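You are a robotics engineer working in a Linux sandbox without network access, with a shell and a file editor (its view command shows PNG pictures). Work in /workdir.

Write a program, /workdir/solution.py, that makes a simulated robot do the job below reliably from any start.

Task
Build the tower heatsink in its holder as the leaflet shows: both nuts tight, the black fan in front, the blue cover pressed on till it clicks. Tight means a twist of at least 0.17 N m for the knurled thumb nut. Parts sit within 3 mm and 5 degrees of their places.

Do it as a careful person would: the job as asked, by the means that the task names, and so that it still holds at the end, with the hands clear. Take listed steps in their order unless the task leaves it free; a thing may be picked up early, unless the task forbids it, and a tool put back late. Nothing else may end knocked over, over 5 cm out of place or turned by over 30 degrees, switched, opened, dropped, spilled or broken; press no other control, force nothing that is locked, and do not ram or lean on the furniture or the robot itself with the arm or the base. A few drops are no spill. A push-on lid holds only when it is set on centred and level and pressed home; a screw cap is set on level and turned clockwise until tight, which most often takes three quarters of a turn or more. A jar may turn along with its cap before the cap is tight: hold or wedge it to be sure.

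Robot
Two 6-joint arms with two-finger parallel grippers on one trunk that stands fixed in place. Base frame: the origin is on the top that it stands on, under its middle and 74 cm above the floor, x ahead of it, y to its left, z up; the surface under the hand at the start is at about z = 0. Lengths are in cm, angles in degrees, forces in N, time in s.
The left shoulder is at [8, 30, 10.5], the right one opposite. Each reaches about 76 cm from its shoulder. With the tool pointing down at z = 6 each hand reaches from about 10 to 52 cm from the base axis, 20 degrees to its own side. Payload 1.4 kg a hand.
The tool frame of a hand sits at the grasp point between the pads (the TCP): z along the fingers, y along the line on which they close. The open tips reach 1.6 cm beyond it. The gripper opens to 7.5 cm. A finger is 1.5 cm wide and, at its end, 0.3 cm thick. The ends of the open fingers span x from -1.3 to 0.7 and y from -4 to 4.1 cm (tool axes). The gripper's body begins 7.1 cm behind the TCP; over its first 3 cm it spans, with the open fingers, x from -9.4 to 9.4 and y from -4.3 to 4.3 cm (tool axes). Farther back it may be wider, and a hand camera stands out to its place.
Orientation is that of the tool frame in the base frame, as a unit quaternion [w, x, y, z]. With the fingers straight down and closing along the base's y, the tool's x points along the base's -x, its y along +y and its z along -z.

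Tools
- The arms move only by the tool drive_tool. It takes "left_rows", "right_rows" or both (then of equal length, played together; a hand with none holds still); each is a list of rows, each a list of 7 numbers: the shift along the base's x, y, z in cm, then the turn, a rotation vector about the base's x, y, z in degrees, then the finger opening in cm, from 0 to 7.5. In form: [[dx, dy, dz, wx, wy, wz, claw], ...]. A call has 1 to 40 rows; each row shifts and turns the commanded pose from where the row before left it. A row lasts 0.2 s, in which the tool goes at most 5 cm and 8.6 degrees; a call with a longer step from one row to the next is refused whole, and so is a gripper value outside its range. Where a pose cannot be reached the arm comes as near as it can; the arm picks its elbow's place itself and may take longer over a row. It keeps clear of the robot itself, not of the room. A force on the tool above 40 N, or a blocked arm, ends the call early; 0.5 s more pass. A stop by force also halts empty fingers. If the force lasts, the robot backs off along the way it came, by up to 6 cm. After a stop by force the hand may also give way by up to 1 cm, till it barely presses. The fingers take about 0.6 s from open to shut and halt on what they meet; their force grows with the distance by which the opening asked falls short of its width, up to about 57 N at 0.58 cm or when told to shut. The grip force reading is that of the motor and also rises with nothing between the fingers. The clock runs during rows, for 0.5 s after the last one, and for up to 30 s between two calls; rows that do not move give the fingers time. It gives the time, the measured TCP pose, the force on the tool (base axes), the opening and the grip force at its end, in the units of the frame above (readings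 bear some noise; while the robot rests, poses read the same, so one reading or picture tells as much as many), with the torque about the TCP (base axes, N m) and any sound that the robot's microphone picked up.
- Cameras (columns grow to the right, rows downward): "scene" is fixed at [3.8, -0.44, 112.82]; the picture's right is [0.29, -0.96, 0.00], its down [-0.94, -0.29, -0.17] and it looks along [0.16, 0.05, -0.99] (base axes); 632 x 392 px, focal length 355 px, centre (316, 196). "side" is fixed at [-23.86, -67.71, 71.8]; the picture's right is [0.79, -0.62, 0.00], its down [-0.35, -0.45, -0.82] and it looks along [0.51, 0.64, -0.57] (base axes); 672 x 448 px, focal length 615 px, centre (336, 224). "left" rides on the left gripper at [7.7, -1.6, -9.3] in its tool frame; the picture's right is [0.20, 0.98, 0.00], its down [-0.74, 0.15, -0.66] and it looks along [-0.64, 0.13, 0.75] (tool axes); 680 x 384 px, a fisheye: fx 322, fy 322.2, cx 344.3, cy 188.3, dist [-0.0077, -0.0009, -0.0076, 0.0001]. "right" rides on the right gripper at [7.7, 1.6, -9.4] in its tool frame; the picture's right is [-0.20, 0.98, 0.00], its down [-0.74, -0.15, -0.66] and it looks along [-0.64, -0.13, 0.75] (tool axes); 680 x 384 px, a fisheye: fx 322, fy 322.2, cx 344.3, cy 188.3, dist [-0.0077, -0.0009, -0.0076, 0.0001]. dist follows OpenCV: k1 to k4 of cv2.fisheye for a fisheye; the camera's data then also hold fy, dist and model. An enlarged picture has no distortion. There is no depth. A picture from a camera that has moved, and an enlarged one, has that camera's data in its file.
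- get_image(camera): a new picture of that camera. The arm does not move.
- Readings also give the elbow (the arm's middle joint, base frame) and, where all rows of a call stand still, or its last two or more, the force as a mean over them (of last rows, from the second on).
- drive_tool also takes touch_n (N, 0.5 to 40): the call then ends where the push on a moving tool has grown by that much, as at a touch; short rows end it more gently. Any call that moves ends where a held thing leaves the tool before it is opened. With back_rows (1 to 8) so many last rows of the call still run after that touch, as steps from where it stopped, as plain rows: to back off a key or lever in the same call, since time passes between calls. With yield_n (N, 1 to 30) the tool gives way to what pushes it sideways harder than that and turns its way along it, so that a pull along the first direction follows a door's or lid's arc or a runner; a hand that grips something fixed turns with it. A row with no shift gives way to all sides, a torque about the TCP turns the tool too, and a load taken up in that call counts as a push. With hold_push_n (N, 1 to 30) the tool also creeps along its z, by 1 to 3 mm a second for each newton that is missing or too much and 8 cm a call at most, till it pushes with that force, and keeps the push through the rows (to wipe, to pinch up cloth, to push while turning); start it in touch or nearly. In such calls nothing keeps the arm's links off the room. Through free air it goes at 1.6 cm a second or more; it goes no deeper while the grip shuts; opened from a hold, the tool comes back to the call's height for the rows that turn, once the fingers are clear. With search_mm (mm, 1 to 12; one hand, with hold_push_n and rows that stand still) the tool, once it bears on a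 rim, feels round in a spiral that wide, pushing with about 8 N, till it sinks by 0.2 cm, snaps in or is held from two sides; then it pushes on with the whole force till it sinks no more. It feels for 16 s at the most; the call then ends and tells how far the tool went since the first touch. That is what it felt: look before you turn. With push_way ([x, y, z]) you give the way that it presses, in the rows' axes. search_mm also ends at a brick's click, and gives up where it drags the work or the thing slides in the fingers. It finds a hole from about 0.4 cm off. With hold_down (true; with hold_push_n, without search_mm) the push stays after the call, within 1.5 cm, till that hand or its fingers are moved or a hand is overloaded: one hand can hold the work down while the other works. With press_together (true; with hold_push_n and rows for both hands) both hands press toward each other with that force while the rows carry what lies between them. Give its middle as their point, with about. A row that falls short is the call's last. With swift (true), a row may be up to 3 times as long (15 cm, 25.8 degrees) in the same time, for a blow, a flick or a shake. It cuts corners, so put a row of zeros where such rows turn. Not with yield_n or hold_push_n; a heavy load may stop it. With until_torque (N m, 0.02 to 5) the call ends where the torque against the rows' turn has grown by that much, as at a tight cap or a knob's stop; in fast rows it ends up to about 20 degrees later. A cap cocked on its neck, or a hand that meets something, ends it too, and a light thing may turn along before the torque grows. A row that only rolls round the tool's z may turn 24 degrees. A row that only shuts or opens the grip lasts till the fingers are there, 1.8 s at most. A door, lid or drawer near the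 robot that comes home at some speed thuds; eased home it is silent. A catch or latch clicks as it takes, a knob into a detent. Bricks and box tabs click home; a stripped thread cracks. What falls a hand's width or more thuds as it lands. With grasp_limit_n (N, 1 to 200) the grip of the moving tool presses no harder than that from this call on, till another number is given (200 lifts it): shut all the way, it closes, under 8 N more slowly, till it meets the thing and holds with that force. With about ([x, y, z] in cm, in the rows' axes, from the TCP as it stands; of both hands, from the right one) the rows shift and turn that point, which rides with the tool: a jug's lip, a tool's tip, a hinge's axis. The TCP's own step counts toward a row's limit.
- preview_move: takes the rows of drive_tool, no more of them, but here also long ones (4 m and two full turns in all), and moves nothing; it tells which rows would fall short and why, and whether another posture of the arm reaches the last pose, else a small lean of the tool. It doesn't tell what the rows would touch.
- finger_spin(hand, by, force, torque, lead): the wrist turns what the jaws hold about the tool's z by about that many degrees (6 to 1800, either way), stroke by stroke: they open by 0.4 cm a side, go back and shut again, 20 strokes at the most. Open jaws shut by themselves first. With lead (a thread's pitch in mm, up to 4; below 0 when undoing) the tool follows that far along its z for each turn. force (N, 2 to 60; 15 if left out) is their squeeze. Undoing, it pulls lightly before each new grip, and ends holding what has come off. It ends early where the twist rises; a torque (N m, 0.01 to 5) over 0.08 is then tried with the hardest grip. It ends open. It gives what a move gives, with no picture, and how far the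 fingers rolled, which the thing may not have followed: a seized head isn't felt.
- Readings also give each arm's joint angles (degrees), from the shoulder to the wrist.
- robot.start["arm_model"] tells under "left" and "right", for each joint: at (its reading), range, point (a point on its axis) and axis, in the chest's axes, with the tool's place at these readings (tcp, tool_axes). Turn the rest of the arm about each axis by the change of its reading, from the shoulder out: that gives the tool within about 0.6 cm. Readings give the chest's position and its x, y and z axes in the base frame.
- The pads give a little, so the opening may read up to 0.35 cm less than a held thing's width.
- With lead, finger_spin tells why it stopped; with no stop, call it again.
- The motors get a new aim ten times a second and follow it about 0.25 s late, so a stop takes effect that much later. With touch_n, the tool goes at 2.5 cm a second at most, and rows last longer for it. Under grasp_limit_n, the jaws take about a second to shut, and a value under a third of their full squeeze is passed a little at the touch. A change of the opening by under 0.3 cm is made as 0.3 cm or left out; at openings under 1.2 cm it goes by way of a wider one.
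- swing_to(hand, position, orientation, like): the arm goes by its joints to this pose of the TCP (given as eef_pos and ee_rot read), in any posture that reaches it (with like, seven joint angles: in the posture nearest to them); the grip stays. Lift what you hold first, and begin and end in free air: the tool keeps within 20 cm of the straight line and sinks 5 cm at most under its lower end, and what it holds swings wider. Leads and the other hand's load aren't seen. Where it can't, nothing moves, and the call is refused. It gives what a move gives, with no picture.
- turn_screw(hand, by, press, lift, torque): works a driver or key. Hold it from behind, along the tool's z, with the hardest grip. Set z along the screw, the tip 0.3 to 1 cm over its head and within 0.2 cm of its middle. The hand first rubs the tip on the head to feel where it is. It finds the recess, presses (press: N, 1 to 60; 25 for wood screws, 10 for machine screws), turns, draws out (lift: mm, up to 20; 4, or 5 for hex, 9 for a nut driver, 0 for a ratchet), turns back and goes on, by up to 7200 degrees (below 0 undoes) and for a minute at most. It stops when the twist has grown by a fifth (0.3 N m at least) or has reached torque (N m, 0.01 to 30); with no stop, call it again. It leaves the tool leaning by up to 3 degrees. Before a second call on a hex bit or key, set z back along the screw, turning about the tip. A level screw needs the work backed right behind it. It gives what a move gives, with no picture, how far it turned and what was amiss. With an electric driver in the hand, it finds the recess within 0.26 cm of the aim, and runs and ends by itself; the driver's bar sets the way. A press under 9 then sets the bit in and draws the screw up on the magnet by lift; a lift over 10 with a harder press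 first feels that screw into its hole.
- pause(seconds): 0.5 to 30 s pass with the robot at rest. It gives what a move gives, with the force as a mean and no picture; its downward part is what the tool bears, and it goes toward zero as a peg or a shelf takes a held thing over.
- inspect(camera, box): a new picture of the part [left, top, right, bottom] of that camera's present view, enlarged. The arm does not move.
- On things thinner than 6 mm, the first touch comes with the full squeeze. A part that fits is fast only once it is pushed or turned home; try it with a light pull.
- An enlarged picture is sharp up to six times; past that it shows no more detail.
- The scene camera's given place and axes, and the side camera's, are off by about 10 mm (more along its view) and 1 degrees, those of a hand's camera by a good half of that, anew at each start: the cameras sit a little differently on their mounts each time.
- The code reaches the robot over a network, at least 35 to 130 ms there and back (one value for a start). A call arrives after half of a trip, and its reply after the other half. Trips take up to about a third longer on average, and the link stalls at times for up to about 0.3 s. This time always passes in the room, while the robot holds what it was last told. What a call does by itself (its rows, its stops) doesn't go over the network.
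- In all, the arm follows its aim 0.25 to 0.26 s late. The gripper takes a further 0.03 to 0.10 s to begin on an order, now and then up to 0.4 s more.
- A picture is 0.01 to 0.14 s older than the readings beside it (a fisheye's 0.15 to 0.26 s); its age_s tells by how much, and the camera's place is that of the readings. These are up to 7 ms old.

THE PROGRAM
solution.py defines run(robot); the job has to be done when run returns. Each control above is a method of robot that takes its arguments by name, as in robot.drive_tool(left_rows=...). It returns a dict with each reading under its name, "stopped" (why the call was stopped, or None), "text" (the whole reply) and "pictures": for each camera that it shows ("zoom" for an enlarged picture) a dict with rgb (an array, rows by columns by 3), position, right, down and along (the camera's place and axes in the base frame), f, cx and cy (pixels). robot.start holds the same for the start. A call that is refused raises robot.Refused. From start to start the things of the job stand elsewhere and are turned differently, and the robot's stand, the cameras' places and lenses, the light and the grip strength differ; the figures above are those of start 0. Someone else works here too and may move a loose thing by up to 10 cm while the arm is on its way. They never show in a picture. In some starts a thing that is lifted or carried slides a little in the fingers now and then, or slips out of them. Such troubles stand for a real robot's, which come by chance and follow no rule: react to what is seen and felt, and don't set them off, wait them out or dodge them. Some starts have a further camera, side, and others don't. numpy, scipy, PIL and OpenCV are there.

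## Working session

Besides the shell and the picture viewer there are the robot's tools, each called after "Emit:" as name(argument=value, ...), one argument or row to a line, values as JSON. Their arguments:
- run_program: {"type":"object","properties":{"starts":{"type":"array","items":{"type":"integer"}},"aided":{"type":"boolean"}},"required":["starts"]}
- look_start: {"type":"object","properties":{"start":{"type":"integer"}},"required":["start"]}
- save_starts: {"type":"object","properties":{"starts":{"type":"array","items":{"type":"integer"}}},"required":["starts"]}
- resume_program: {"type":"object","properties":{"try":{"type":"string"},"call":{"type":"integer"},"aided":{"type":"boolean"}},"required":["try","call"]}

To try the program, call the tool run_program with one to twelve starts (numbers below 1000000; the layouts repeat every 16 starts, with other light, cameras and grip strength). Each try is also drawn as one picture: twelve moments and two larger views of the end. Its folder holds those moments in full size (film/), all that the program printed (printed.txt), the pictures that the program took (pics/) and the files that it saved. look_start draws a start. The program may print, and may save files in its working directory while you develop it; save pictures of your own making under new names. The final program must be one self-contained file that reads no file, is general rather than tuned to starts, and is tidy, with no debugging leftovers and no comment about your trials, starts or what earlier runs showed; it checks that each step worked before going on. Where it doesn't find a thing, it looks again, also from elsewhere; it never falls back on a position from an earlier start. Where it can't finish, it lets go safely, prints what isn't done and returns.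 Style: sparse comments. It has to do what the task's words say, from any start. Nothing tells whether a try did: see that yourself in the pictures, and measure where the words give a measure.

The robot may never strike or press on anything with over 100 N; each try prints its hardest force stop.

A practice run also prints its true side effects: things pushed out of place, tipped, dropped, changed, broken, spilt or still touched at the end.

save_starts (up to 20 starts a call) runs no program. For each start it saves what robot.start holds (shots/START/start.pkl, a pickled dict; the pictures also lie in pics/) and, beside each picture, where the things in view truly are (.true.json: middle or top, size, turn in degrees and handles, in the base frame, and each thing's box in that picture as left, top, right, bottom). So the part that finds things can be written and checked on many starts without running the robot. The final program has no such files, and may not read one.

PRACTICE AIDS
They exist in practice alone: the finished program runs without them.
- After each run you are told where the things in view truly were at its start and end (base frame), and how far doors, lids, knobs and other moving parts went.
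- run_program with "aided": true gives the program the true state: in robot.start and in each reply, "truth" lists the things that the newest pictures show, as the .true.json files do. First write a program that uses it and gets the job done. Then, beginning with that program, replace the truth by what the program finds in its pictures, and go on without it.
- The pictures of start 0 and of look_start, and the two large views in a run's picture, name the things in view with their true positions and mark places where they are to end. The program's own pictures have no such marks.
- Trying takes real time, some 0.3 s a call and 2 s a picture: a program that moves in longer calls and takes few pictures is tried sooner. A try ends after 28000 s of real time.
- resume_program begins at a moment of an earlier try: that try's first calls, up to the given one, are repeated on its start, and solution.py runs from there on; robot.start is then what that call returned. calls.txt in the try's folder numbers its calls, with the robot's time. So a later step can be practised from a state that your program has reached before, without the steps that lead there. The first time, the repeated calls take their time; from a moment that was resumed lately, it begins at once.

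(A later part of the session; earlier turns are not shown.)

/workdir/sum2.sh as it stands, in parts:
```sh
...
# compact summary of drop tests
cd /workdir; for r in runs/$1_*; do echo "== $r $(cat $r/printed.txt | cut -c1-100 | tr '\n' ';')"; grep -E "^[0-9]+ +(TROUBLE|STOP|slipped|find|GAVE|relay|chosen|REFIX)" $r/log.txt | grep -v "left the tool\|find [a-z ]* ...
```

```bash
cd /workdir; for r in runs/067_*; do echo $r; grep HEARD $r/log.txt | tr '\n' ';'; echo; done; awk '$1>=135 && $1<=206' runs/067_start3/log.txt | sed 's/np.float64//g' | cut -c1-170; grep -E "^(14[4-9]|15[0-3]) " runs/067_start3/moves.txt | cut -c1-220;  ls runs/067_start3/dbg | sed -n 25,50p | grep jpg | tr '\n' ' '
```

```text
runs/067_start10

runs/067_start12
446 HEARD thud;
runs/067_start14
534 HEARD thud, thud;620 HEARD thud;908 HEARD thud;1015 HEARD thud;
runs/067_start3
150 HEARD thud;
runs/067_start5
567 HEARD thud;801 HEARD thud;
runs/067_start8
655 HEARD thud;793 HEARD thud;969 HEARD thud;1165 HEARD thud;1226 HEARD thud;
138 seated pipe 0.57 0.57 [ 0.04 -0.03  0.24  0.04  0.71  0.27] TRUE [0.  0.  7.6] yaw -90.0 tilt 0 | mine [ 0.11 -0.03  7.8 ] -89.7 0.7
138 CHECKPOINT step03 t=245 real=264 cpu=48 rss=304
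138 goal 3.00
141 study pipe 0.83 0.83 [-0.13 -0.04  0.   -0.   -0.    0.03]
141 goal 1.00
143 study pipe 0.85 0.85 [ 0.08  0.12 -0.   -0.    0.    0.03]
146 grasp miss [-0.05  0.12 -0.12  0.29  0.08 -0.06]
147 width 6.50 6.59
149 grip pipe 0.66 [ 0.03  0.04  0.09 -0.38 -0.8  -0.42] 0.67 [ 0.02  0.04  0.12 -0.71 -0.88 -0.77]
149 CHECKPOINT held4 t=263 real=278 cpu=49 rss=304
149 goal 2.46
150 HEARD thud
150 STOP stopped in row 11 (left hand): the held thing left the tool; the commanded pose is now the measured one
150 TROUBLE the pipe slipped out of the fingers
152 slipped at [34.45  0.8  10.51]
159 find pipe
167 find pipe (0.0, array([28.5, -9.7]))
173 examine pipe 90:0.00 90:0.00 89:0.00 90:0.00 90:0.00 89:0.00 89:0.00 89:0.00
173 examine pipe 90:0.53 89:0.53 89:0.48 89:0.47 84:0.46 90:0.39 74:0.38 90:0.38
173 fine 0.53 [(0.5263260788218014), (0.3076854218383878)] 89.69
173 chosen 0 [ 75.38  58.46 -59.47] [(0.42)] TRUE [0.  0.  7.6] yaw -90.0 tilt 0 | mine [-4.52  1.64  1.16] 13.8 89.7
173 find pipe (0.0, array([36.3,  4.1]))
180 examine pipe 89:0.22 89:0.21 86:0.18 89:0.13 89:0.10 89:0.05 89:0.04 90:0.02
180 examine pipe 89:0.23 49:0.22 89:0.22 90:0.22 89:0.22 49:0.21 89:0.21 89:0.20
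180 find pipe (0.0, array([36.3,  4.1]))
186 examine pipe 90:0.22 90:0.20 86:0.20 84:0.19 90:0.15 90:0.13 89:0.05 89:0.03
186 examine pipe 49:0.24 90:0.23 90:0.22 90:0.20 59:0.20 86:0.20 90:0.20 45:0.20
189 find pipe
191 find pipe
193 find pipe
195 find pipe
198 find pipe
200 find pipe
202 find pipe
204 find pipe
206 find pipe
206 TROUBLE no hand can take pipe False
144 drive t255 l n3 d[ 0.08  0.11 -0.02 -0.01  0.01  0.01] c7.50  -> p[45.48 19.17  6.36] F[-1.55  0.   -0.58] M[-0.01  0.    0.04] o7.50 g0  
145 drive t258 l n9 d[ 2.99 -0.05  0.02 -0.11 -0.01  0.  ] c7.50 {'touch_n': 12} -> p[48.59 18.94  6.35] F[-1.94  0.67 -0.59] M[ 0.01 -0.04  0.  ] o7.50 g0  
146 drive t259 l n3 d[-0.05  0.13 -0.13  0.39  0.19 -0.2 ] c7.50  -> p[48.56 19.02  6.27] F[-0.8   0.53 -0.03] M[-0.01  0.    0.  ] o7.50 g0  
147 drive t260 l n2 d[0. 0. 0. 0. 0. 0.] c0.00  -> p[48.57 19.07  6.25] F[-0.11 -0.25  1.41] M[0.   0.01 0.02] o6.50 g53  
148 drive t263 l n9 d[ 0.01 -0.    5.   -0.   -0.   -0.  ] c0.00  -> p[48.49 19.22 10.91] F[-0.14 -0.12 -1.78] M[ 0.03 -0.05  0.04] o6.50 g53  
150 drive t267 l n20 d[-14.65 -28.17   3.19   1.83  -0.93  -0.75] c0.00  -> p[35.42  1.78 16.56] F[-1.1  2.1 -1. ] M[0.01 0.   0.03] o0.00 g41 stopped in row 11 (left hand): the held thing left the tool; the commanded po
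151 drive t268 l n2 d[0. 0. 0. 0. 0. 0.] c7.50  -> p[35.38  1.79 16.58] F[-0.03  0.05  0.  ] M[-0.05  0.01 -0.04] o7.50 g0  
152 drive t270 l n6 d[-2.95  0.06  0.24  0.22 -0.17 -0.11] c7.50  -> p[32.5   1.67 16.76] F[ 1.07 -1.61  0.57] M[-0.03  0.   -0.03] o7.50 g0  
0054_grip.jpg 0058_fix.jpg 0058_grip.jpg 0063_fix.jpg 0063_grip.jpg 0075_seated.jpg 0078_study.jpg 0081_study.jpg 0087_grip.jpg 0089_grip.jpg 0095_fix.jpg 0095_grip.jpg 0109_seated.jpg 
```

```bash
cd /workdir; awk '$1>=446 && $1<=475' runs/067_start12/log.txt | sed 's/np.float64//g' | cut -c1-170; grep -E "^(44[5-9]|45[0-9]|46[0-3]) " runs/067_start12/moves.txt | cut -c1-220
```

```text
446 HEARD thud
446 TROUBLE test drop black fan
447 TROUBLE the black fan slipped out of the fingers
449 slipped at [33.6  -9.27 15.83]
451 seated black fan 0.00 0.00 [0. 0. 0. 0. 0. 0.] TRUE [3.3 0.  8.9] yaw 90.0 tilt 0 | mine [-3.34 -0.    8.93] -90.0 0.0
453 seated black fan 0.00 0.00 [0. 0. 0. 0. 0. 0.] TRUE [3.3 0.  8.9] yaw 90.0 tilt 0 | mine [-3.34 -0.    8.93] -90.0 0.0
453 goal 3.00
456 seated black fan 0.21 0.21 [ 0.12 -0.09  0.04  0.67 -0.79  0.8 ] TRUE [3.3 0.  8.9] yaw 90.0 tilt 0 | mine [-3.28 -0.14  8.96] -89.2 1.0
456 goal 2.01
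461 STOP stopped in row 3 (right hand): the force on the tool passed its limit at 42 N (the readings are from after the stop); the commanded pose is now the me
461 grasp miss [ 0.06 -0.4  -1.27 -2.33  0.78 -0.18]
462 width 0.00 2.51
471 find black fan ((0.5729070223722122), array([ 32.84, -12.84]))
446 drive t780 r n17 d[-13.35  14.09  12.83   0.68   1.22   3.07] c3.13  -> p[ 32.02 -10.62  24.91] F[0.47 0.13 0.9 ] M[0.04 0.02 0.04] o3.13 g0  ['thud']
447 drive t782 r n4 d[0. 0. 0. 0. 0. 0.] c0.00  -> p[ 32.09 -10.62  24.87] F[-0.81 -0.51 -0.97] M[ 0.01  0.02 -0.01] o0.00 g36  
448 drive t783 r n2 d[0. 0. 0. 0. 0. 0.] c4.40  -> p[ 32.11 -10.63  24.79] F[ 0.07 -0.03 -0.25] M[0.01 0.02 0.01] o4.37 g0  
449 drive t785 r n7 d[-0.03 -0.05  3.39  0.    0.21 -0.09] c4.40  -> p[ 32.13 -10.73  28.31] F[-1.48 -0.52 -1.58] M[0.03 0.02 0.  ] o4.37 g0  
454 drive t788 r n5 d[-0.3  -6.85 -7.14 -0.71 -0.15  0.15] c4.40  -> p[ 31.67 -17.67  21.07] F[ 1.22 -0.21  0.37] M[-0.03 -0.02 -0.03] o4.37 g0  
457 drive t792 r n5 d[ 0.82  7.   -3.96  0.5   0.48  0.34] c4.40  -> p[ 32.51 -10.5   17.25] F[0.71 0.28 0.9 ] M[-0.01  0.01  0.02] o4.37 g0  
458 drive t794 r n10 d[ 0.01  0.04 -3.5   0.    0.    0.  ] c4.40 {'touch_n': 12} -> p[ 32.47 -10.37  15.18] F[-2.  -1.  -0.5] M[ 0.04  0.   -0.03] o4.37 g0 stopped in row 8 (right hand): the force on the tool changed by
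459 drive t795 r n4 d[ 0.12 -0.11 -1.51 -0.81 -0.   -0.16] c4.40  -> p[ 32.58 -10.26  14.6 ] F[-4.41 -7.04 19.66] M[-0.05 -0.35 -0.16] o4.32 g0  
460 drive t796 r n3 d[ 0.01 -0.19 -0.84 -1.05  0.14 -0.08] c4.40  -> p[ 32.49 -10.29  14.26] F[ -6.44 -10.31  28.78] M[-0.08 -0.6  -0.23] o4.30 g0  
461 drive t797 r n3 d[ 0.09 -0.17 -0.53 -1.06 -0.05  0.  ] c4.40  -> p[ 32.53 -10.11  14.97] F[ -7.65 -14.01  36.92] M[-0.06 -0.28 -0.15] o4.33 g0 stopped in row 3 (right hand): the force on the tool passed its limit at 
462 drive t799 r n2 d[0. 0. 0. 0. 0. 0.] c0.00  -> p[33.6  -9.84 15.06] F[-0.4  -3.27  9.66] M[-0.04 -0.06 -0.05] o0.00 g38  
463 drive t800 r n2 d[0. 0. 0. 0. 0. 0.] c4.40  -> p[32.24 -9.71 15.02] F[-2.18 -3.01 10.56] M[ 0.01 -0.22 -0.09] o4.39 g0  
```

```bash
cd /workdir && ls && wc -l src/* && cat src/g_find.py
```

```text
__pycache__
build.sh
cl.py
d1.py
d10.py
d11.py
d12.py
d13.py
d2.py
d3.py
d4.py
d5.py
d6.py
d7.py
d8.py
d9.py
dd.sh
dev
dry.py
e1.py
e2.py
e3.py
e4.py
ed.py
ex.py
final.py
fx.py
last.sh
layouts.pkl
lg.sh
lint.py
lug.py
mv.sh
off.py
old
pics
runs
shots
solution.py
src
start0
sum.sh
sum2.sh
tools.py
v
vt.py
vw.py
   115 src/a_geo.py
   142 src/b_shape.py
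   201 src/c_parts.py
   206 src/d_fit.py
    62 src/e_chain.py
   336 src/f_arm.py
   247 src/g_find.py
   339 src/h_bench.py
   488 src/i_hands.py
   365 src/j_steps.py
  2501 total

# ---------------------------------------------------------------- finding things

# Colours as (log red/green, log blue/green).
HUES = dict(grey=(-0.03, 0), yellow=(0, -0.5), brown=(0.24, -0.35), copper=(0.5, -0.45), red=(1, 0.05),
            blue=(-0.5, 0.6))
ALIKE = ({"blue"}, {"black"}, {"grey", "white"}, {"copper", "brass"})
NEAR = spread((0.3, 0.3, 0.3, 1.5, 1.5, 1.5))


class Kind:
    """How a thing looks: its shape, its colour, points that show this colour, and the turn after which it repeats."""

    def __init__(self, shape, colour, patch, period, count=1, least=0.5):
        self.shape, self.colour, self.count, self.least = SHAPES[shape], colour, count, least
        self.lay(np.eye(4), patch.reshape(-1, 3), period)

    def lay(self, rest, patch, period):
        self.rest, self.patch, self.period = rest, patch, period
        self.yaws = np.arange(0, period, 8) if period > 0 else np.arange(period, 1 - period, 3)
        self.doubt = ON_TABLE if len(self.yaws) > 1 else spread((3, 3, 0, 0, 0, 0.4))
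        corners = carry(rest, self.shape.corners)
        low, high = corners.min(0) - 0.5, corners.max(0) + 0.5
        ring = lattice((low[0], high[0]), (low[1], high[1]), (0, carry(rest, patch)[:, 2].max()), 7)
        ring = carry(inv(rest), ring[((ring == low) | (ring == high))[:, :2].any(1)])
        self.ring = ring[self.shape.distance(ring, 9) < 1.5]

    def fallen(self, turn):
        other, corners = copy.copy(self), carry(pose(turn=turn), self.shape.corners)
        shift = -np.r_[(corners.min(0) + corners.max(0))[:2] / 2, corners[:, 2].min()]
        other.lay(pose(shift, turn), self.patch - 0.4 * Z, 360)
        return other

    def propped(self):
        """The ways in which the thing can lean on something."""
        face, a, b = np.eye(3)[np.argsort(self.shape.high - self.shape.low)]
        ups = [side * np.cos(angle) * face + np.sin(angle) * edge
               for side in SIDES for edge in (a, b, unit(a + b)) for angle in np.radians([22, 45, 67])]
        return [self.fallen(np.degrees(np.arccos(up[2])) * unit(np.cross(up, Z))) for up in ups]


FAN_BODY = lattice((-1.5, 0.4), (-3.5, 3.5), (0.5, 7.5), 4)
KINDS = {
    "holder": Kind("holder", "yellow", lattice((-5.5, 7), (-6.5, 6.5), PLATE, 7), -12),
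    "leaflet": Kind("leaflet", "white", lattice(0, (-20, 20), (1, 18), 8) @ [X, Y, (0.5, 0, 1)], -6, least=0.35),
    "carton": Kind("carton", "gold", lattice((-16, 16), (-8, 8), 9, 7), -3, 2, least=0.15),
    "rack": Kind("rack", "black", lattice((-5.6, 5.6), (-4.7, 4.7), RACK_PLATE, 7), -12, least=0.3),
    "cover": Kind("cover", "blue", lattice((-2, 2), (-3.2, 3.2), 1.4), 180),
    "base": Kind("base", "copper", lattice((-2.3, 2.3), (-1.4, 1.4), 1.0), 180),
    "nut": Kind("nut", "brass", lattice((-0.6, 0.6), (-0.6, 0.6), NUT_H, 4), 1, 2),
    "pack": Kind("pack", "grey", lattice((-2.2, 2.2), (-3.6, 3.6), PACK_H, 6), 180, 4),
    "bar": Kind("bar", "grey", lattice((-4.8, 4.8), (-1, 1), 0.9, 6), 180),
    "black fan": Kind("fan", "black", FAN_BODY, 360, least=0.42),
    "white fan": Kind("fan", "white", FAN_BODY, 360),
    "pipe": Kind("pipe", "copper", lattice(0, 0, (4.5, 11), 12)[:, None] + [LEG_Y * Y, -LEG_Y * Y], 0, 0),
}
ON_SIDE, ON_BACK, ON_FRONT, ON_HEAD = (90, 0, 0), (0, 90, 0), (0, -90, 0), (180, 0, 0)
FALLS = {"base": (ON_SIDE, (129, 0, 0)), "pipe": (ON_BACK,), "bar": (ON_SIDE, ON_HEAD), "nut": (ON_SIDE, ON_HEAD),
         "pack": (ON_SIDE, ON_BACK), "cover": (ON_SIDE, ON_BACK, ON_HEAD),
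         "black fan": (ON_FRONT, ON_BACK, ON_HEAD), "white fan": (ON_FRONT, ON_BACK, ON_HEAD)}
# The ways in which a part can rest on the table; the further back, the more it takes to stand it up.
RESTS = {name: [KINDS[name]] * (name != "pipe") + [KINDS[name].fallen(turn) for turn in turns]
         for name, turns in FALLS.items()}


def turns_of(body):
    period = KINDS[body.name].period
    return [flat(0, 0, 0, yaw) for yaw in np.arange(0, 360, 18 if period == 1 else period or 360)]


def nearest_rest(body):
    ups = (body.T @ turns_of(body))[:, 2, :3]
    return max(RESTS[body.name], key=lambda kind: (ups @ kind.rest[2, :3]).max() - 0.2 * (kind is KINDS[body.name]))


def chroma(rgb):
    logs = np.log(cv2.GaussianBlur(rgb.astype(np.float32), (0, 0), 1) + 10)
    return logs[..., ::2] - logs[..., 1:2]


def table_hue(view):
    values = view.sample(chroma(view.rgb), view.project(lattice((10, 45), (-35, 35), 0, 60)))
    counts, a, b = np.histogram2d(*values.T, 30, [(-2, 1), (-2, 1)])
    i, j = np.unravel_index(counts.argmax(), counts.shape)
    return np.median(values[norm(values - (a[i], b[j])) < 0.25], 0)


def paint(view, colour, table):
    """For each pixel, how far it has the colour."""
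    if not view.paints:
        hue = chroma(view.rgb)
        nearest = norm(hue[:, :, None] - np.float32([table, *HUES.values()])).argmin(2)
        maps = {name: nearest == k for k, name in enumerate(("table", *HUES))}
        green = view.rgb[..., 1]
        level = np.median(green[maps["table"]]) if maps["table"].mean() > 0.03 else 130
        maps["black"] = (maps["grey"] | (green < 0.22 * level)) & (green < 0.55 * level)
        maps["white"] = maps["grey"] & (green > 0.6 * level)
        maps["copper"] |= maps["brown"] | (view.rgb.min(2) > 215) & (green > 245)
        maps["copper"] &= cv2.blur(maps["red"].astype(np.float32), (7, 7)) < 0.1
        maps["gold"] = maps["yellow"] | maps["copper"]
        # Brass that glints is as pale as the holder, but it makes only a small spot.
        spot = 1.3 - 5 * cv2.blur(maps["yellow"].astype(np.float32), (101, 101))
        maps["brass"] = maps["copper"] + maps["yellow"] * np.clip(np.maximum(-0.8 - 2.5 * hue[..., 1], spot), 0.3, 1)
        view.paints = {name: np.minimum(m, view.rgb.any(2)).astype(np.float32) for name, m in maps.items()}
    return view.paints[colour]


def from_above(views, low, high, grain=0.11):
    """Joins views from one camera into one that looks straight down on a part of the table."""
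    eye = views[0].camera.T[:3, 3]
    x, y = np.meshgrid(*(np.arange(b - grain / 2, a, -grain) for a, b in zip(low, high)), indexing="ij")
    rgb, best = np.zeros(x.shape + (3,), np.float32), np.zeros(x.shape)
    for view in views:
        u = view.project(np.dstack([x, y, 0 * x]))
        inside, colours = view.inside(u, 1), view.sample(view.rgb, u).astype(np.float32)
        shared = inside & (best > 0)
        if shared.sum() > 500:
            colours *= np.median((rgb[shared] + 1) / (colours[shared] + 1), 0)
        merit = inside * (np.minimum(u, view.size - u).min(-1) + 1) * view.f[0] ** 4
        rgb[merit > best] = colours[merit > best]
        best = np.maximum(best, merit)
    cy, cx = (np.array(high) - eye[:2]) / grain
    return View(dict(rgb=np.clip(rgb, 0, 255).astype(np.uint8), position=eye, right=-Y, down=-X, along=-Z,
                     f=eye[2] / grain, cx=cx, cy=cy))


def showing(view, P, others):
    """Which of these points the view shows."""
    eye, seen = view.camera.T[:3, 3], view.inside(view.project(P))
    for shape, T in view.covers(others):
        seen &= ~shape.hides(carry(inv(T), eye), carry(inv(T), P))
    return seen


def likeness(view, kind, T, shifts, table, blur=1, others=()):
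    """How well colour and edges match a thing at pose T, for each shift."""
    body, colours = Body(kind.shape, T), paint(view, kind.colour, table)
    trace = Trace(view, body, others)
    patch, ring = carry(T, kind.patch), carry(T, kind.ring)
    eye = carry(inv(T), view.camera.T[:3, 3])
    ring = ring[showing(view, ring, others) & ~kind.shape.hides(eye, eye + 1.5 * (kind.ring - eye), 0.15)]
    patch = patch[showing(view, patch, others)]
    if min(len(trace.P), len(patch), len(ring)) < 6:
        return np.zeros(len(shifts)), np.zeros(len(shifts))
    inner, outer = (view.sample(colours, view.project(P + shifts[:, None])).mean(1) for P in (patch, ring))
    some = slice(None, None, len(trace.P) // 120 + 1)
    c = view.contrast(view.project(trace.world[some] + shifts[:, None]), trace.normal[some], blur)
    return inner - outer, (c ** 2 / (c ** 2 + 20 ** 2)) @ trace.weight[some] / trace.weight[some].sum()


def disc(radius, step):
    span = np.arange(-(radius // step), radius // step + 1) * step
    return np.array([(a, b, 0) for a in span for b in span if a * a + b * b <= radius ** 2])


def hunt(view, kind, T, radius, table, yaws=None, others=()):
    """Bodies that stand within radius of T and match the picture, with their scores; the best first."""
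    middle = (T @ inv(kind.rest))[:3, 3]
    pixels = view.pixels(middle)
    step = max(2.5 / pixels, radius / 11)
    shifts, blur = disc(radius, step), int(np.clip(0.5 * step * pixels, 1, 6))
    yaws = kind.yaws if yaws is None else np.array(yaws)
    poses = [swivelled(T, middle, yaw * Z) for yaw in yaws]
    scores = np.array([sum(likeness(view, kind, turned, shifts, table, blur, others)) for turned in poses])
    found, best = [], scores.max()
    while len(found) < 4 and scores.max() > max(0.5, best - 0.25):
        k, i = np.unravel_index(scores.argmax(), scores.shape)
        scores[np.ix_(abs(wrap(yaws - yaws[k], max(kind.period, 180))) < 20, norm(shifts - shifts[i]) < 1 + step)] = 0
        found.append(Body(kind.shape, pose(shifts[i]) @ poses[k], kind.doubt))
    doubt, view.camera.doubt = view.camera.doubt, None
    for body in found:
        fit([view], [body], 1.5 * step + 0.15, others)
        body.kind = kind
        body.score = rating([view], body, table, others)
    view.camera.doubt = doubt
    return sorted(found, key=lambda b: -b.score)


def rating(views, body, table, others):
    colour = np.mean([likeness(view, body.kind, body.T, np.zeros((1, 3)), table, 1, others)[0][0] for view in views])
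    return np.sqrt(max(colour, 0) * agreement(views, body, others))


def closely(views, body, others):
    """For each enlarged view by itself, how well it agrees with a body that may give a little."""
    shares = []
    for view in map(copy.copy, views):
        view.camera, trial = Body(None, view.camera.T), Body(body.shape, body.T, body.round_middle(NEAR))
        shares.append(fit_widely([view], trial, trial, others))
        if body.shape is SHAPES["fan"]:
            shares[-1] += 0.12 * agreement([view], Body(SHAPES["lugs"], trial.T), [trial, *others])
    return shares


def turned_fans(fan):
    """The four poses in which a fan's frame fills the same place."""
    twins = [Body(fan.shape, fan.T @ swivelled(np.eye(4), 3.98 * Z, angle * X)) for angle in range(0, 360, 90)]
    return [Body(fan.shape, raised(twin.T, fan.floor() - twin.floor())) for twin in twins]


def blots(view, kind, low, high, table, rivals):
    """Places between two corners of the table that show a thing's colour, the plainest first."""
    middle, size = carry(kind.rest, kind.patch.mean(0)), np.sort(np.ptp(kind.patch, axis=0))[1:]
    x, y = np.meshgrid(*(np.arange(a, b, 0.3) for a, b in zip(low, high)), indexing="ij")
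    P = np.dstack([x, y, 0 * x + middle[2]])
    colours = view.sample(paint(view, kind.colour, table), view.project(P))
    eye = view.camera.T[:3, 3]
    for shape, T in view.covers(rivals):
        rays = eye + 1.3 * (P[colours > 0] - eye)
        colours[colours > 0] *= ~shape.hides(carry(inv(T), eye), carry(inv(T), rays), 0.3)
    core, rim = (cv2.GaussianBlur(colours, (0, 0), k * np.sqrt(size.prod())) for k in (0.85, 2.5))
    heat, radius = core - rim, 0.35 * size.max() + 1.2
    while heat.max() > (0.1 if kind.count else 0.04):
        at = np.unravel_index(heat.argmax(), heat.shape)
        heat[np.hypot(x - x[at], y - y[at]) < radius] = 0
        yield flat(x[at], y[at]), radius


def search(view, kinds, low, high, table, known=(), count=1, beneath=()):
    """The best matches of a thing between two corners of the table; of the known things it may lie on those beneath."""
    kind, rivals, found = kinds[0], [b for b in known if b not in beneath], []
    for T, radius in itertools.islice(blots(view, kind, low, high, table, rivals), count + 16):
        T[2, 3] = PLATE * any(b.gaps(carry(T, [[0.4 * Z]]), np.zeros(1)) < 0 for b in beneath)
        for body in [b for k in kinds for b in hunt(view, k, T @ k.rest, radius, table, others=known)[:1]]:
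            share = showing(view, carry(body.T, body.kind.patch), known).mean()
            body.score *= min(0.6 + 0.5 * share, 1)
            if share > 0.45 and not any(pierces(body, *cover) for cover in view.covers([])):
                found.append(body)
        found.sort(key=lambda b: -b.score)
        found = [b for k, b in enumerate(found) if not any(overlap(b, c) for c in [*found[:k], *rivals])]
        if sum(b.score > kind.least + 0.15 for b in found) >= count:
            break
    return [b for b in found[:count] if b.score > kind.least]


def sweep(view, kind, low, high, table):
    """The best match, if any, of a large thing that stands between two corners of the table."""
    found = [b for x, y in tiles(low, high, 15) for b in hunt(view, kind, flat(x, y), 11, table)]
    return sorted((b for b in found if b.score > kind.least), key=lambda b: -b.score)[:1]


def pierces(body, shape, T):
    return (shape.distance(carry(inv(T) @ body.T, 0.8 * body.shape.skin + [0, 0, 0.05]), 1) < 0).any()


def overlap(a, b):
    return pierces(a, b.shape, b.T) or pierces(b, a.shape, a.T)
```

```bash
cd /workdir && cat src/h_bench.py
```

```text
# ---------------------------------------------------------------- the bench and what stands on it

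PARKED = np.r_[-90.0, FOLDED, 90, 0]
BENCH = (6, -70), (74, 58)
# Spans in x, from the holder, and in z.
BACK_WALL, SHELF = ((34.5, 60), (0, 90)), ((19, 60), (39, 90))
LOOSE = ("cover", "base", "nut", "pack", "bar", "black fan", "white fan")
SURE, FIXED = 0.1, 0.38
ASTRAY = spread((0.35, 0.35, 0.3, 1, 1, 1))
SEEN_FROM_AFAR, LEANING = spread((0.6, 0.6, 0, 0, 0, 2)), spread((0.5, 0.5, 0.7, 9, 9, 4))


def make_robot_stand(margin):
    s = Shape(2.0)
    s.rod((0, 0, 0), (0, 0, 3.3), 4.1 + 0.4 * margin)
    s.rod((0, 0, 3), (0, 0, 8), 3.8)
    s.rod((0, 0, 5), (-16, 0, 58), 2.6)
    for side in SIDES:
        s.box((2.3, 8.6 + 0.3 * margin), (side * (22.1 - 0.7 * margin), side * 40), (0, 1.2))
        s.rod((6, side * 30, 0), (6, side * 30, 13 + margin), 4.5 + margin)
    return s.done()


class Bench:
    """Knows where things are, and finds them again."""

    def __init__(self, robot):
        self.robot = robot
        self.top = Body(make_block((-60, 90), (-90, 90), (-9, -0.5)), np.eye(4))
        self.things, self.built, self.walls = [], [], [self.top]
        self.stand = Body(make_robot_stand(3), np.eye(4))
        self.arms = self.left, self.right = [Arm(robot, side, self.obstacles, self.stand) for side in ("left", "right")]
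        self.left.other, self.right.other = self.right, self.left
        self.scene_fix, self.table = np.eye(4), None

    def obstacles(self):
        return [*self.things, *self.built, *self.walls, self.stand]

    def screen_off(self, view, arms):
        """Marks what the robot itself hides in a view."""
        own = [(make_robot_stand(0), self.stand.T), *((arm.outline(), np.eye(4)) for arm in arms)]
        view.screens = view.screens + [(shape, inv(view.camera.T) @ T) for shape, T in own]
        return view

    def named(self, name):
        return [b for b in self.things if b.name == name]

    def add(self, name, body, doubt=SEEN_FROM_AFAR):
        body.name, body.kind, body.tried = name, getattr(body, "kind", KINDS[name]), []
        body.expect(body.T, doubt)
        self.things.append(body)
        return body

    def park(self, arm):
        if norm(arm.q - PARKED) > 10:
            arm.swing(PARKED)

    def overview(self, low=BENCH[0], high=BENCH[1]):
        wide = View(self.robot.get_image(camera="scene")["pictures"]["scene"])
        views = [wide]
        for x, y in tiles(low, high, 45):
            middle = carry(inv(self.scene_fix), (x, y, 0))
            half = np.minimum(wide.pixels(middle) * 26 * wide.size / wide.size[1], wide.size / 2)
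            u = np.clip(wide.project(middle), half, wide.size - half)
            box = [int(v) for v in (*(u - half), *(u + half))]
            views.append(View(self.robot.inspect(camera="scene", box=box)["pictures"]["zoom"]))
        view = from_above(views, np.subtract(low, 6), np.add(high, 6))
        view.camera.expect(self.scene_fix @ view.told)
        return self.screen_off(view, self.arms)

    def stand_back(self):
        for arm in self.arms:
            arm.line(tool_at(arm.T[:3, 3] + [-1, 0, 8], yaw_of(arm.T @ tool_at((0, 0, 0))), 22), 2)
            folded = np.r_[arm.q[0], PARKED[1:]]
            if arm.follow(np.vstack([arm.between(arm.aim, folded, 3.8), arm.between(folded, PARKED, 3.8)])):
                raise Trouble(f"the {arm.side} arm can't get out of the view")

    def find_fixtures(self, view):
        """Tells whether the holder, the leaflet behind it and the rack are in sight; cartons may stand to the sides."""
        self.table, self.things = table_hue(view), []
        for holder in search(view, [KINDS["holder"]], *BENCH, self.table):
            self.add("holder", holder, ON_TABLE)
            for name, low, high in (("leaflet", (8, -25), (35, 25)), ("carton", (-5, 35), (24, 64)),
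                                    ("carton", (-5, -64), (24, -35))):
                for body in sweep(view, KINDS[name], holder.T[:2, 3] + low, holder.T[:2, 3] + high, self.table):
                    self.add(name, body, ON_TABLE)
        racks = search(view, [KINDS["rack"]], *BENCH, self.table, self.things, 3)
        for rack in racks:
            pipes = carry(rack.T, lattice((-RACK_PITCH, RACK_PITCH), (-1.5, 1.5), RACK_PLATE + 2 * PIPE_R, 3))
            rack.score += view.sample(paint(view, "copper", self.table), view.project(pipes)).mean()
        if racks:
            self.add("rack", max(racks, key=lambda b: b.score), ON_TABLE)
        return all(self.named(name) for name in ("holder", "leaflet", "rack"))

    def survey(self):
        view = next(filter(self.find_fixtures, (self.overview() for _ in range(3))), None)
        if not view:
            raise Lost("the holder, the leaflet or the rack isn't in sight")
        for name in LOOSE:
            kind = KINDS[name]
            for body in search(view, [kind], *BENCH, self.table, self.things, kind.count):
                if body.score > kind.least + SURE:
                    self.add(name, body, ON_TABLE)
        note('survey', *['%s %.2f' % (b.name, b.score) for b in self.things])
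        view.camera.expect(view.told, spread((0.3, 0.3, 2, 0.7, 0.7, 0.1)))
        fit([view], self.things, 0.5)
        self.scene_fix = view.camera.T @ inv(view.told)
        for body in self.things:
            body.expect(body.T, SEEN_FROM_AFAR)
        (self.holder,) = self.named("holder")
        self.holder.expect(self.holder.T)
        self.things.remove(self.holder)
        self.built.append(self.holder)
        for x, z in (BACK_WALL, SHELF):
            self.walls.append(Body(make_block(x, (-90, 90), z), flat(self.holder.T[0, 3], 0)))
        for rack in self.named("rack"):
            for x in (-RACK_PITCH, 0, RACK_PITCH):
                self.add("pipe", Body(SHAPES["pipe"], rack.T @ pose((x, 0, RACK_PLATE))))

    def viewpoints(self, arm, target, distance, yaws, pitches, lowest=15):
        """Tool poses from which the arm's camera looks at a point, with their postures and how free these are."""
        bearing = np.degrees(np.arctan2(*(target - arm.chain.points[0])[1::-1]))
        T = np.array([tool_at(target, bearing + yaw, pitch) for yaw in yaws for pitch in pitches])
        T = T @ pose(-arm.mount[:3, 3] - distance * arm.mount[:3, 2])
        T[:, 2, 3] = np.maximum(T[:, 2, 3], lowest)
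        q, room = arm.solve(T)
        free = np.minimum(arm.clearance(q), room / 2)
        return T[free > 2.5], q[free > 2.5]

    def calibrate(self, arm):
        """Teaches an arm its errors from views of the holder that differ as much as they can."""
        mounted, good, target = arm.fit_mount(), 0, carry(self.holder.T, (0, 0, 1))
        yaws, pitches = range(-60, 61, 15), range(-15, 40, 10)
        q = np.vstack([self.viewpoints(arm, target, far, yaws, pitches)[1] for far in (22, 30)])
        apart = np.full(len(q), np.inf)
        for k in range(min(len(q), 10)):
            goal = q[apart.argmax() if k else norm(q - q.mean(0)).argmin()]
            apart = np.minimum(apart, norm(q - goal))
            arm.swing(goal)
            mounted = mounted or arm.fit_mount()
            good += mounted and self.fix(arm, arm.look()) > FIXED
            if good == 5:
                return
        if good < 3:
            raise Trouble(f"the {arm.side} camera doesn't make out the holder")

    def fix(self, arm, views):
        """Places a hand's camera by the holder and what is built in it; returns the agreement."""
        camera, others, middle = views[0].camera, self.built + self.things, carry(self.holder.T, 3 * Z)
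        A = lever(middle - camera.T[:3, 3])
        blur = np.sqrt(np.trace(A[:3] @ camera.doubt @ A[:3].T))
        if blur > 0.45:
            found = hunt(views[0], KINDS["holder"], self.holder.T, 2 * blur + 1, self.table)
            if not found:
                snap('nofix', views, self.built)
                return 0.0
            camera.T = self.holder.T @ inv(found[0].T) @ camera.T
            fit(views, self.built, 1.0, self.things)
        fit(views, self.built, 0.3, self.things)
        share = agreement(views, self.holder, others)
        # The lines may have caught on the wrong edges, and the arm may have learnt from such a fit before.
        for _ in range(3):
            first = copy.copy(camera)
            camera.expect(first.T, inv(A) @ ASTRAY @ inv(A).T)
            better = fit_widely(views, self.holder, camera, others) > max(share + 0.04, 0.4)
            if not better or norm(carry(camera.T @ inv(first.T), middle) - middle) < 0.15:
                vars(camera).update(vars(first))
                break
            note('REFIX', share, agreement(views, self.holder, others), carry(camera.T @ inv(first.T), middle) - middle)
            arm.doubt += 0.03 * np.diag(ERRORS ** 2)
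            vars(camera).update(vars(arm.camera()), T=camera.T)
            fit(views, self.built, 0.1, self.things)
            share = agreement(views, self.holder, others)
        note('fix', arm.side, blur, share, gap(camera.T, camera.prior))
        snap('fix', views, self.built)
        if share > FIXED:
            arm.learn(camera)
            self.stand.T = pose([*self.right.errors[9:11], 0])
        return share

    def find(self, name, shunned=()):
        """Looks for one more thing of a kind: from above, then all over the bench with the hands' cameras."""
        kind, known = KINDS[name], [*self.things, *self.built, *shunned]
        beneath = [b for b in known if b.name not in ("leaflet", "carton")
                   and not any({KINDS[b.name].colour, kind.colour} <= colours for colours in ALIKE)]

        def views():
            yield self.overview(), *BENCH
            for arm in self.arms:
                self.park(arm)
            yield self.overview(), *BENCH
            for arm, rows in ((self.right, (-35, -15)), (self.left, (25, 5))):
                for point in [np.array([x, y, 0]) for y in rows for x in (52, 33, 14)]:
                    q = self.viewpoints(arm, point, 30, range(-45, 46, 15), range(-20, 41, 10))[1]
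                    if len(q):
                        self.park(arm.other)
                        arm.swing(q[norm(q - q.mean(0)).argmin()])
                        yield self.screen_off(arm.look()[0], [arm.other]), point[:2] - 16, point[:2] + 16

        doubted = []
        for k, (view, low, high) in enumerate(views()):
            passed = len(doubted)
            for _ in range(3):
                others = known + doubted[passed:]
                found = search(view, RESTS[name], low, high, self.table, others, 1, beneath)
                if k == 1 and not found and not any(b.score > kind.least + SURE for b in doubted):
                    # A part that leans on something may be known by its colour alone.
                    places = blots(view, kind, low, high, self.table, [b for b in others if b not in beneath])
                    found = [Body(kind.shape, T) for T, _ in itertools.islice(places, 1)]
                note('find', name, *[(b.score, b.T[:2, 3]) for b in found])
                if not found:
                    break
                self.examine(self.add(name, found[0]))
                if found[0].score > kind.least + 2 * SURE:
                    return found[0]
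                doubted.append(self.things.pop())
            if k and any(b.score > kind.least + SURE for b in doubted):
                break
        if not any(b.score > kind.least - SURE for b in doubted):
            raise Lost(f"the {name} is nowhere to be seen")
        return self.add(name, max(doubted, key=lambda b: b.score))

    def find_again(self, body, elsewhere=False):
        self.things.remove(body)
        found = self.find(body.name, [body] * elsewhere)
        self.things[self.things.index(found)] = body
        vars(body).update(vars(found), tried=body.tried)

    def around(self, body, reach=22):
        return [b for b in self.things + self.built if b is not body and norm(b.T[:3, 3] - body.T[:3, 3]) < reach]

    def look_round(self, body):
        """Wide and enlarged views of a part from two sides, if a hand's camera gets near it."""
        views, enlarged = [], []
        for far in (22, 30, 38):
            arm, T, q = max(((a, *self.viewpoints(a, body.middle(), far, range(-90, 91, 15), range(-30, far + 9, 10)))
                             for a in self.arms), key=lambda v: len(v[1]))
            if len(q) > 1:
                eyes = (T @ arm.mount)[:, :3, 3]
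                first = eyes[:, 2].argmax()
                self.park(arm.other)
                for k in (first, abs(norm(eyes - eyes[first]) - 16).argmin()):
                    arm.swing(q[k])
                    shots = arm.look()
                    arm.zoom(shots, body.corners())
                    views, enlarged = views + shots[:1], enlarged + shots[1:]
                views[0].camera.doubt = None
                break
        return views, enlarged

    def guesses(self, views, body, kinds, others):
        """Poses, with their scores, that a part may have near where it is thought to lie."""
        place, found = flat(*body.middle()[:2], body.floor() * (body.floor() < 1)), []
        radius = 1.5 + 0.2 * norm(body.shape.high - body.shape.low)
        for kind in kinds:
            yaws = range(0, max(kind.period, 1), 90) if kind in RESTS[body.name] else [0]
            for best in hunt(views[0], kind, place @ kind.rest, radius, self.table, None, others)[:2]:
                for yaw in yaws:
                    guess = copy.copy(best)
                    guess.expect(swivelled(best.T, best.middle(), yaw * Z), kind.doubt)
                    found += [self.try_out(views, guess, others)]
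        found.sort(key=lambda b: -b.score)
        leaders = [b for k, b in enumerate(found) if k < 2 or all(b.kind is not c.kind for c in found[:k])]
        for guess in map(copy.copy, leaders[:6]):
            guess.expect(guess.T, guess.round_middle(LEANING))
            found += [self.try_out(views, guess, others, widely=True)]
        return found

    def examine(self, body):
        """Looks closely at how a part lies that may have fallen over or may lean on something."""
        (views, enlarged), others, found = self.look_round(body), self.around(body), []

        @functools.cache
        def shares(guess):
            for view in views:
                view.camera.T = view.camera.prior
            fit(views + enlarged, [guess], 0.3, others)
            return closely(enlarged, guess, others)

        if not views:
            return
        for kinds in (RESTS[body.name], KINDS[body.name].propped()):
            found += self.guesses(views, body, kinds, others)
            body.score = max((b.score for b in found), default=0)
            note('examine', body.name, *['%d:%.2f' % (tilt_of(b.T), b.score) for b in sorted(found, key=lambda b: -b.score)[:8]])
            if body.score > 0.35:
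                best = max((b for b in found if b.score > body.score - 0.1), key=lambda b: b.score + np.mean(shares(b)))
                body.score = min(body.score, max(shares(best)) + 0.25)
                note('fine', best.score, shares(best), tilt_of(best.T))
            if body.score > KINDS[body.name].least + 2 * SURE or body.name == "nut":
                break
        if body.score > 0.35:
            twins = turned_fans(best) if "fan" in body.name else [best]
            body.expect(max(twins, key=lambda b: np.mean(shares(b))).T, SEEN_FROM_AFAR)
            body.kind = nearest_rest(body)
            note('chosen', RESTS[body.name].index(body.kind), turn_of(body.T), [np.mean(shares(b)).round(2) for b in twins], truly(self, body))
        snap('examine', views + enlarged, [body], others)

    def try_out(self, views, guess, others, widely=False):
        for view in views:
            view.camera.T = view.camera.prior
        if widely:
            fit_widely(views, guess, guess, others, 0.5)
        else:
            fit(views, [guess], 0.5, others)
        guess.score = rating(views, guess, self.table, others) - 0.04 * widely
        return guess

    def study(self, arm, body):
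        """Measures a loose thing from where the hand stands; tells whether it is there."""
        views, kind, others = arm.look(), body.kind, self.around(body)
        turns = len(kind.yaws) > 1
        found = hunt(views[0], kind, body.T, 1.6, self.table, (-8, 0, 8) if turns else None, others)[:1]
        score = found[0].score if found else 0
        if kind.count and score < 0.7:
            # One view doesn't tell the ends of a fallen part apart.
            yaws = None if kind is KINDS[body.name] else range(-40, 41, 8)
            found = [b for b in hunt(views[0], kind, body.T, 11, self.table, yaws, others)
                     if b.score > max(score + 0.05, 0.5) and not any(overlap(b, c) for c in others)] or found
        note('study', body.name, score, *[x for b in found for x in (b.score, gap(b.T, body.T))])
        coloured = found and found[0].score > 0.42
        if coloured and norm(gap(found[0].T, body.T) * [1, 1, 1, 0, 0, 0.2]) > 2:
            body.expect(found[0].T, kind.doubt)
        elif not turns:
            body.expect(body.T, kind.doubt / 25)
        if coloured:
            body.T = found[0].T
        fit(views, [body], 0.3, others)
        # In glare the colour may be missing, but then the lines have to agree all the better.
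        if not coloured and agreement(views, body, others) < 0.6:
            body.T = body.prior
            snap('lost', views, [body], others)
            return False
        snap('study', views, [body], others)
        arm.learn(views[0].camera)
        seen = arm.T @ arm.mount @ inv(views[0].camera.T) @ body.T
        body.expect(nudge(body.prior, gap(seen, body.prior) * [1, 1, 0, 0, 0, 1]), SEEN_FROM_AFAR)
        return True
```

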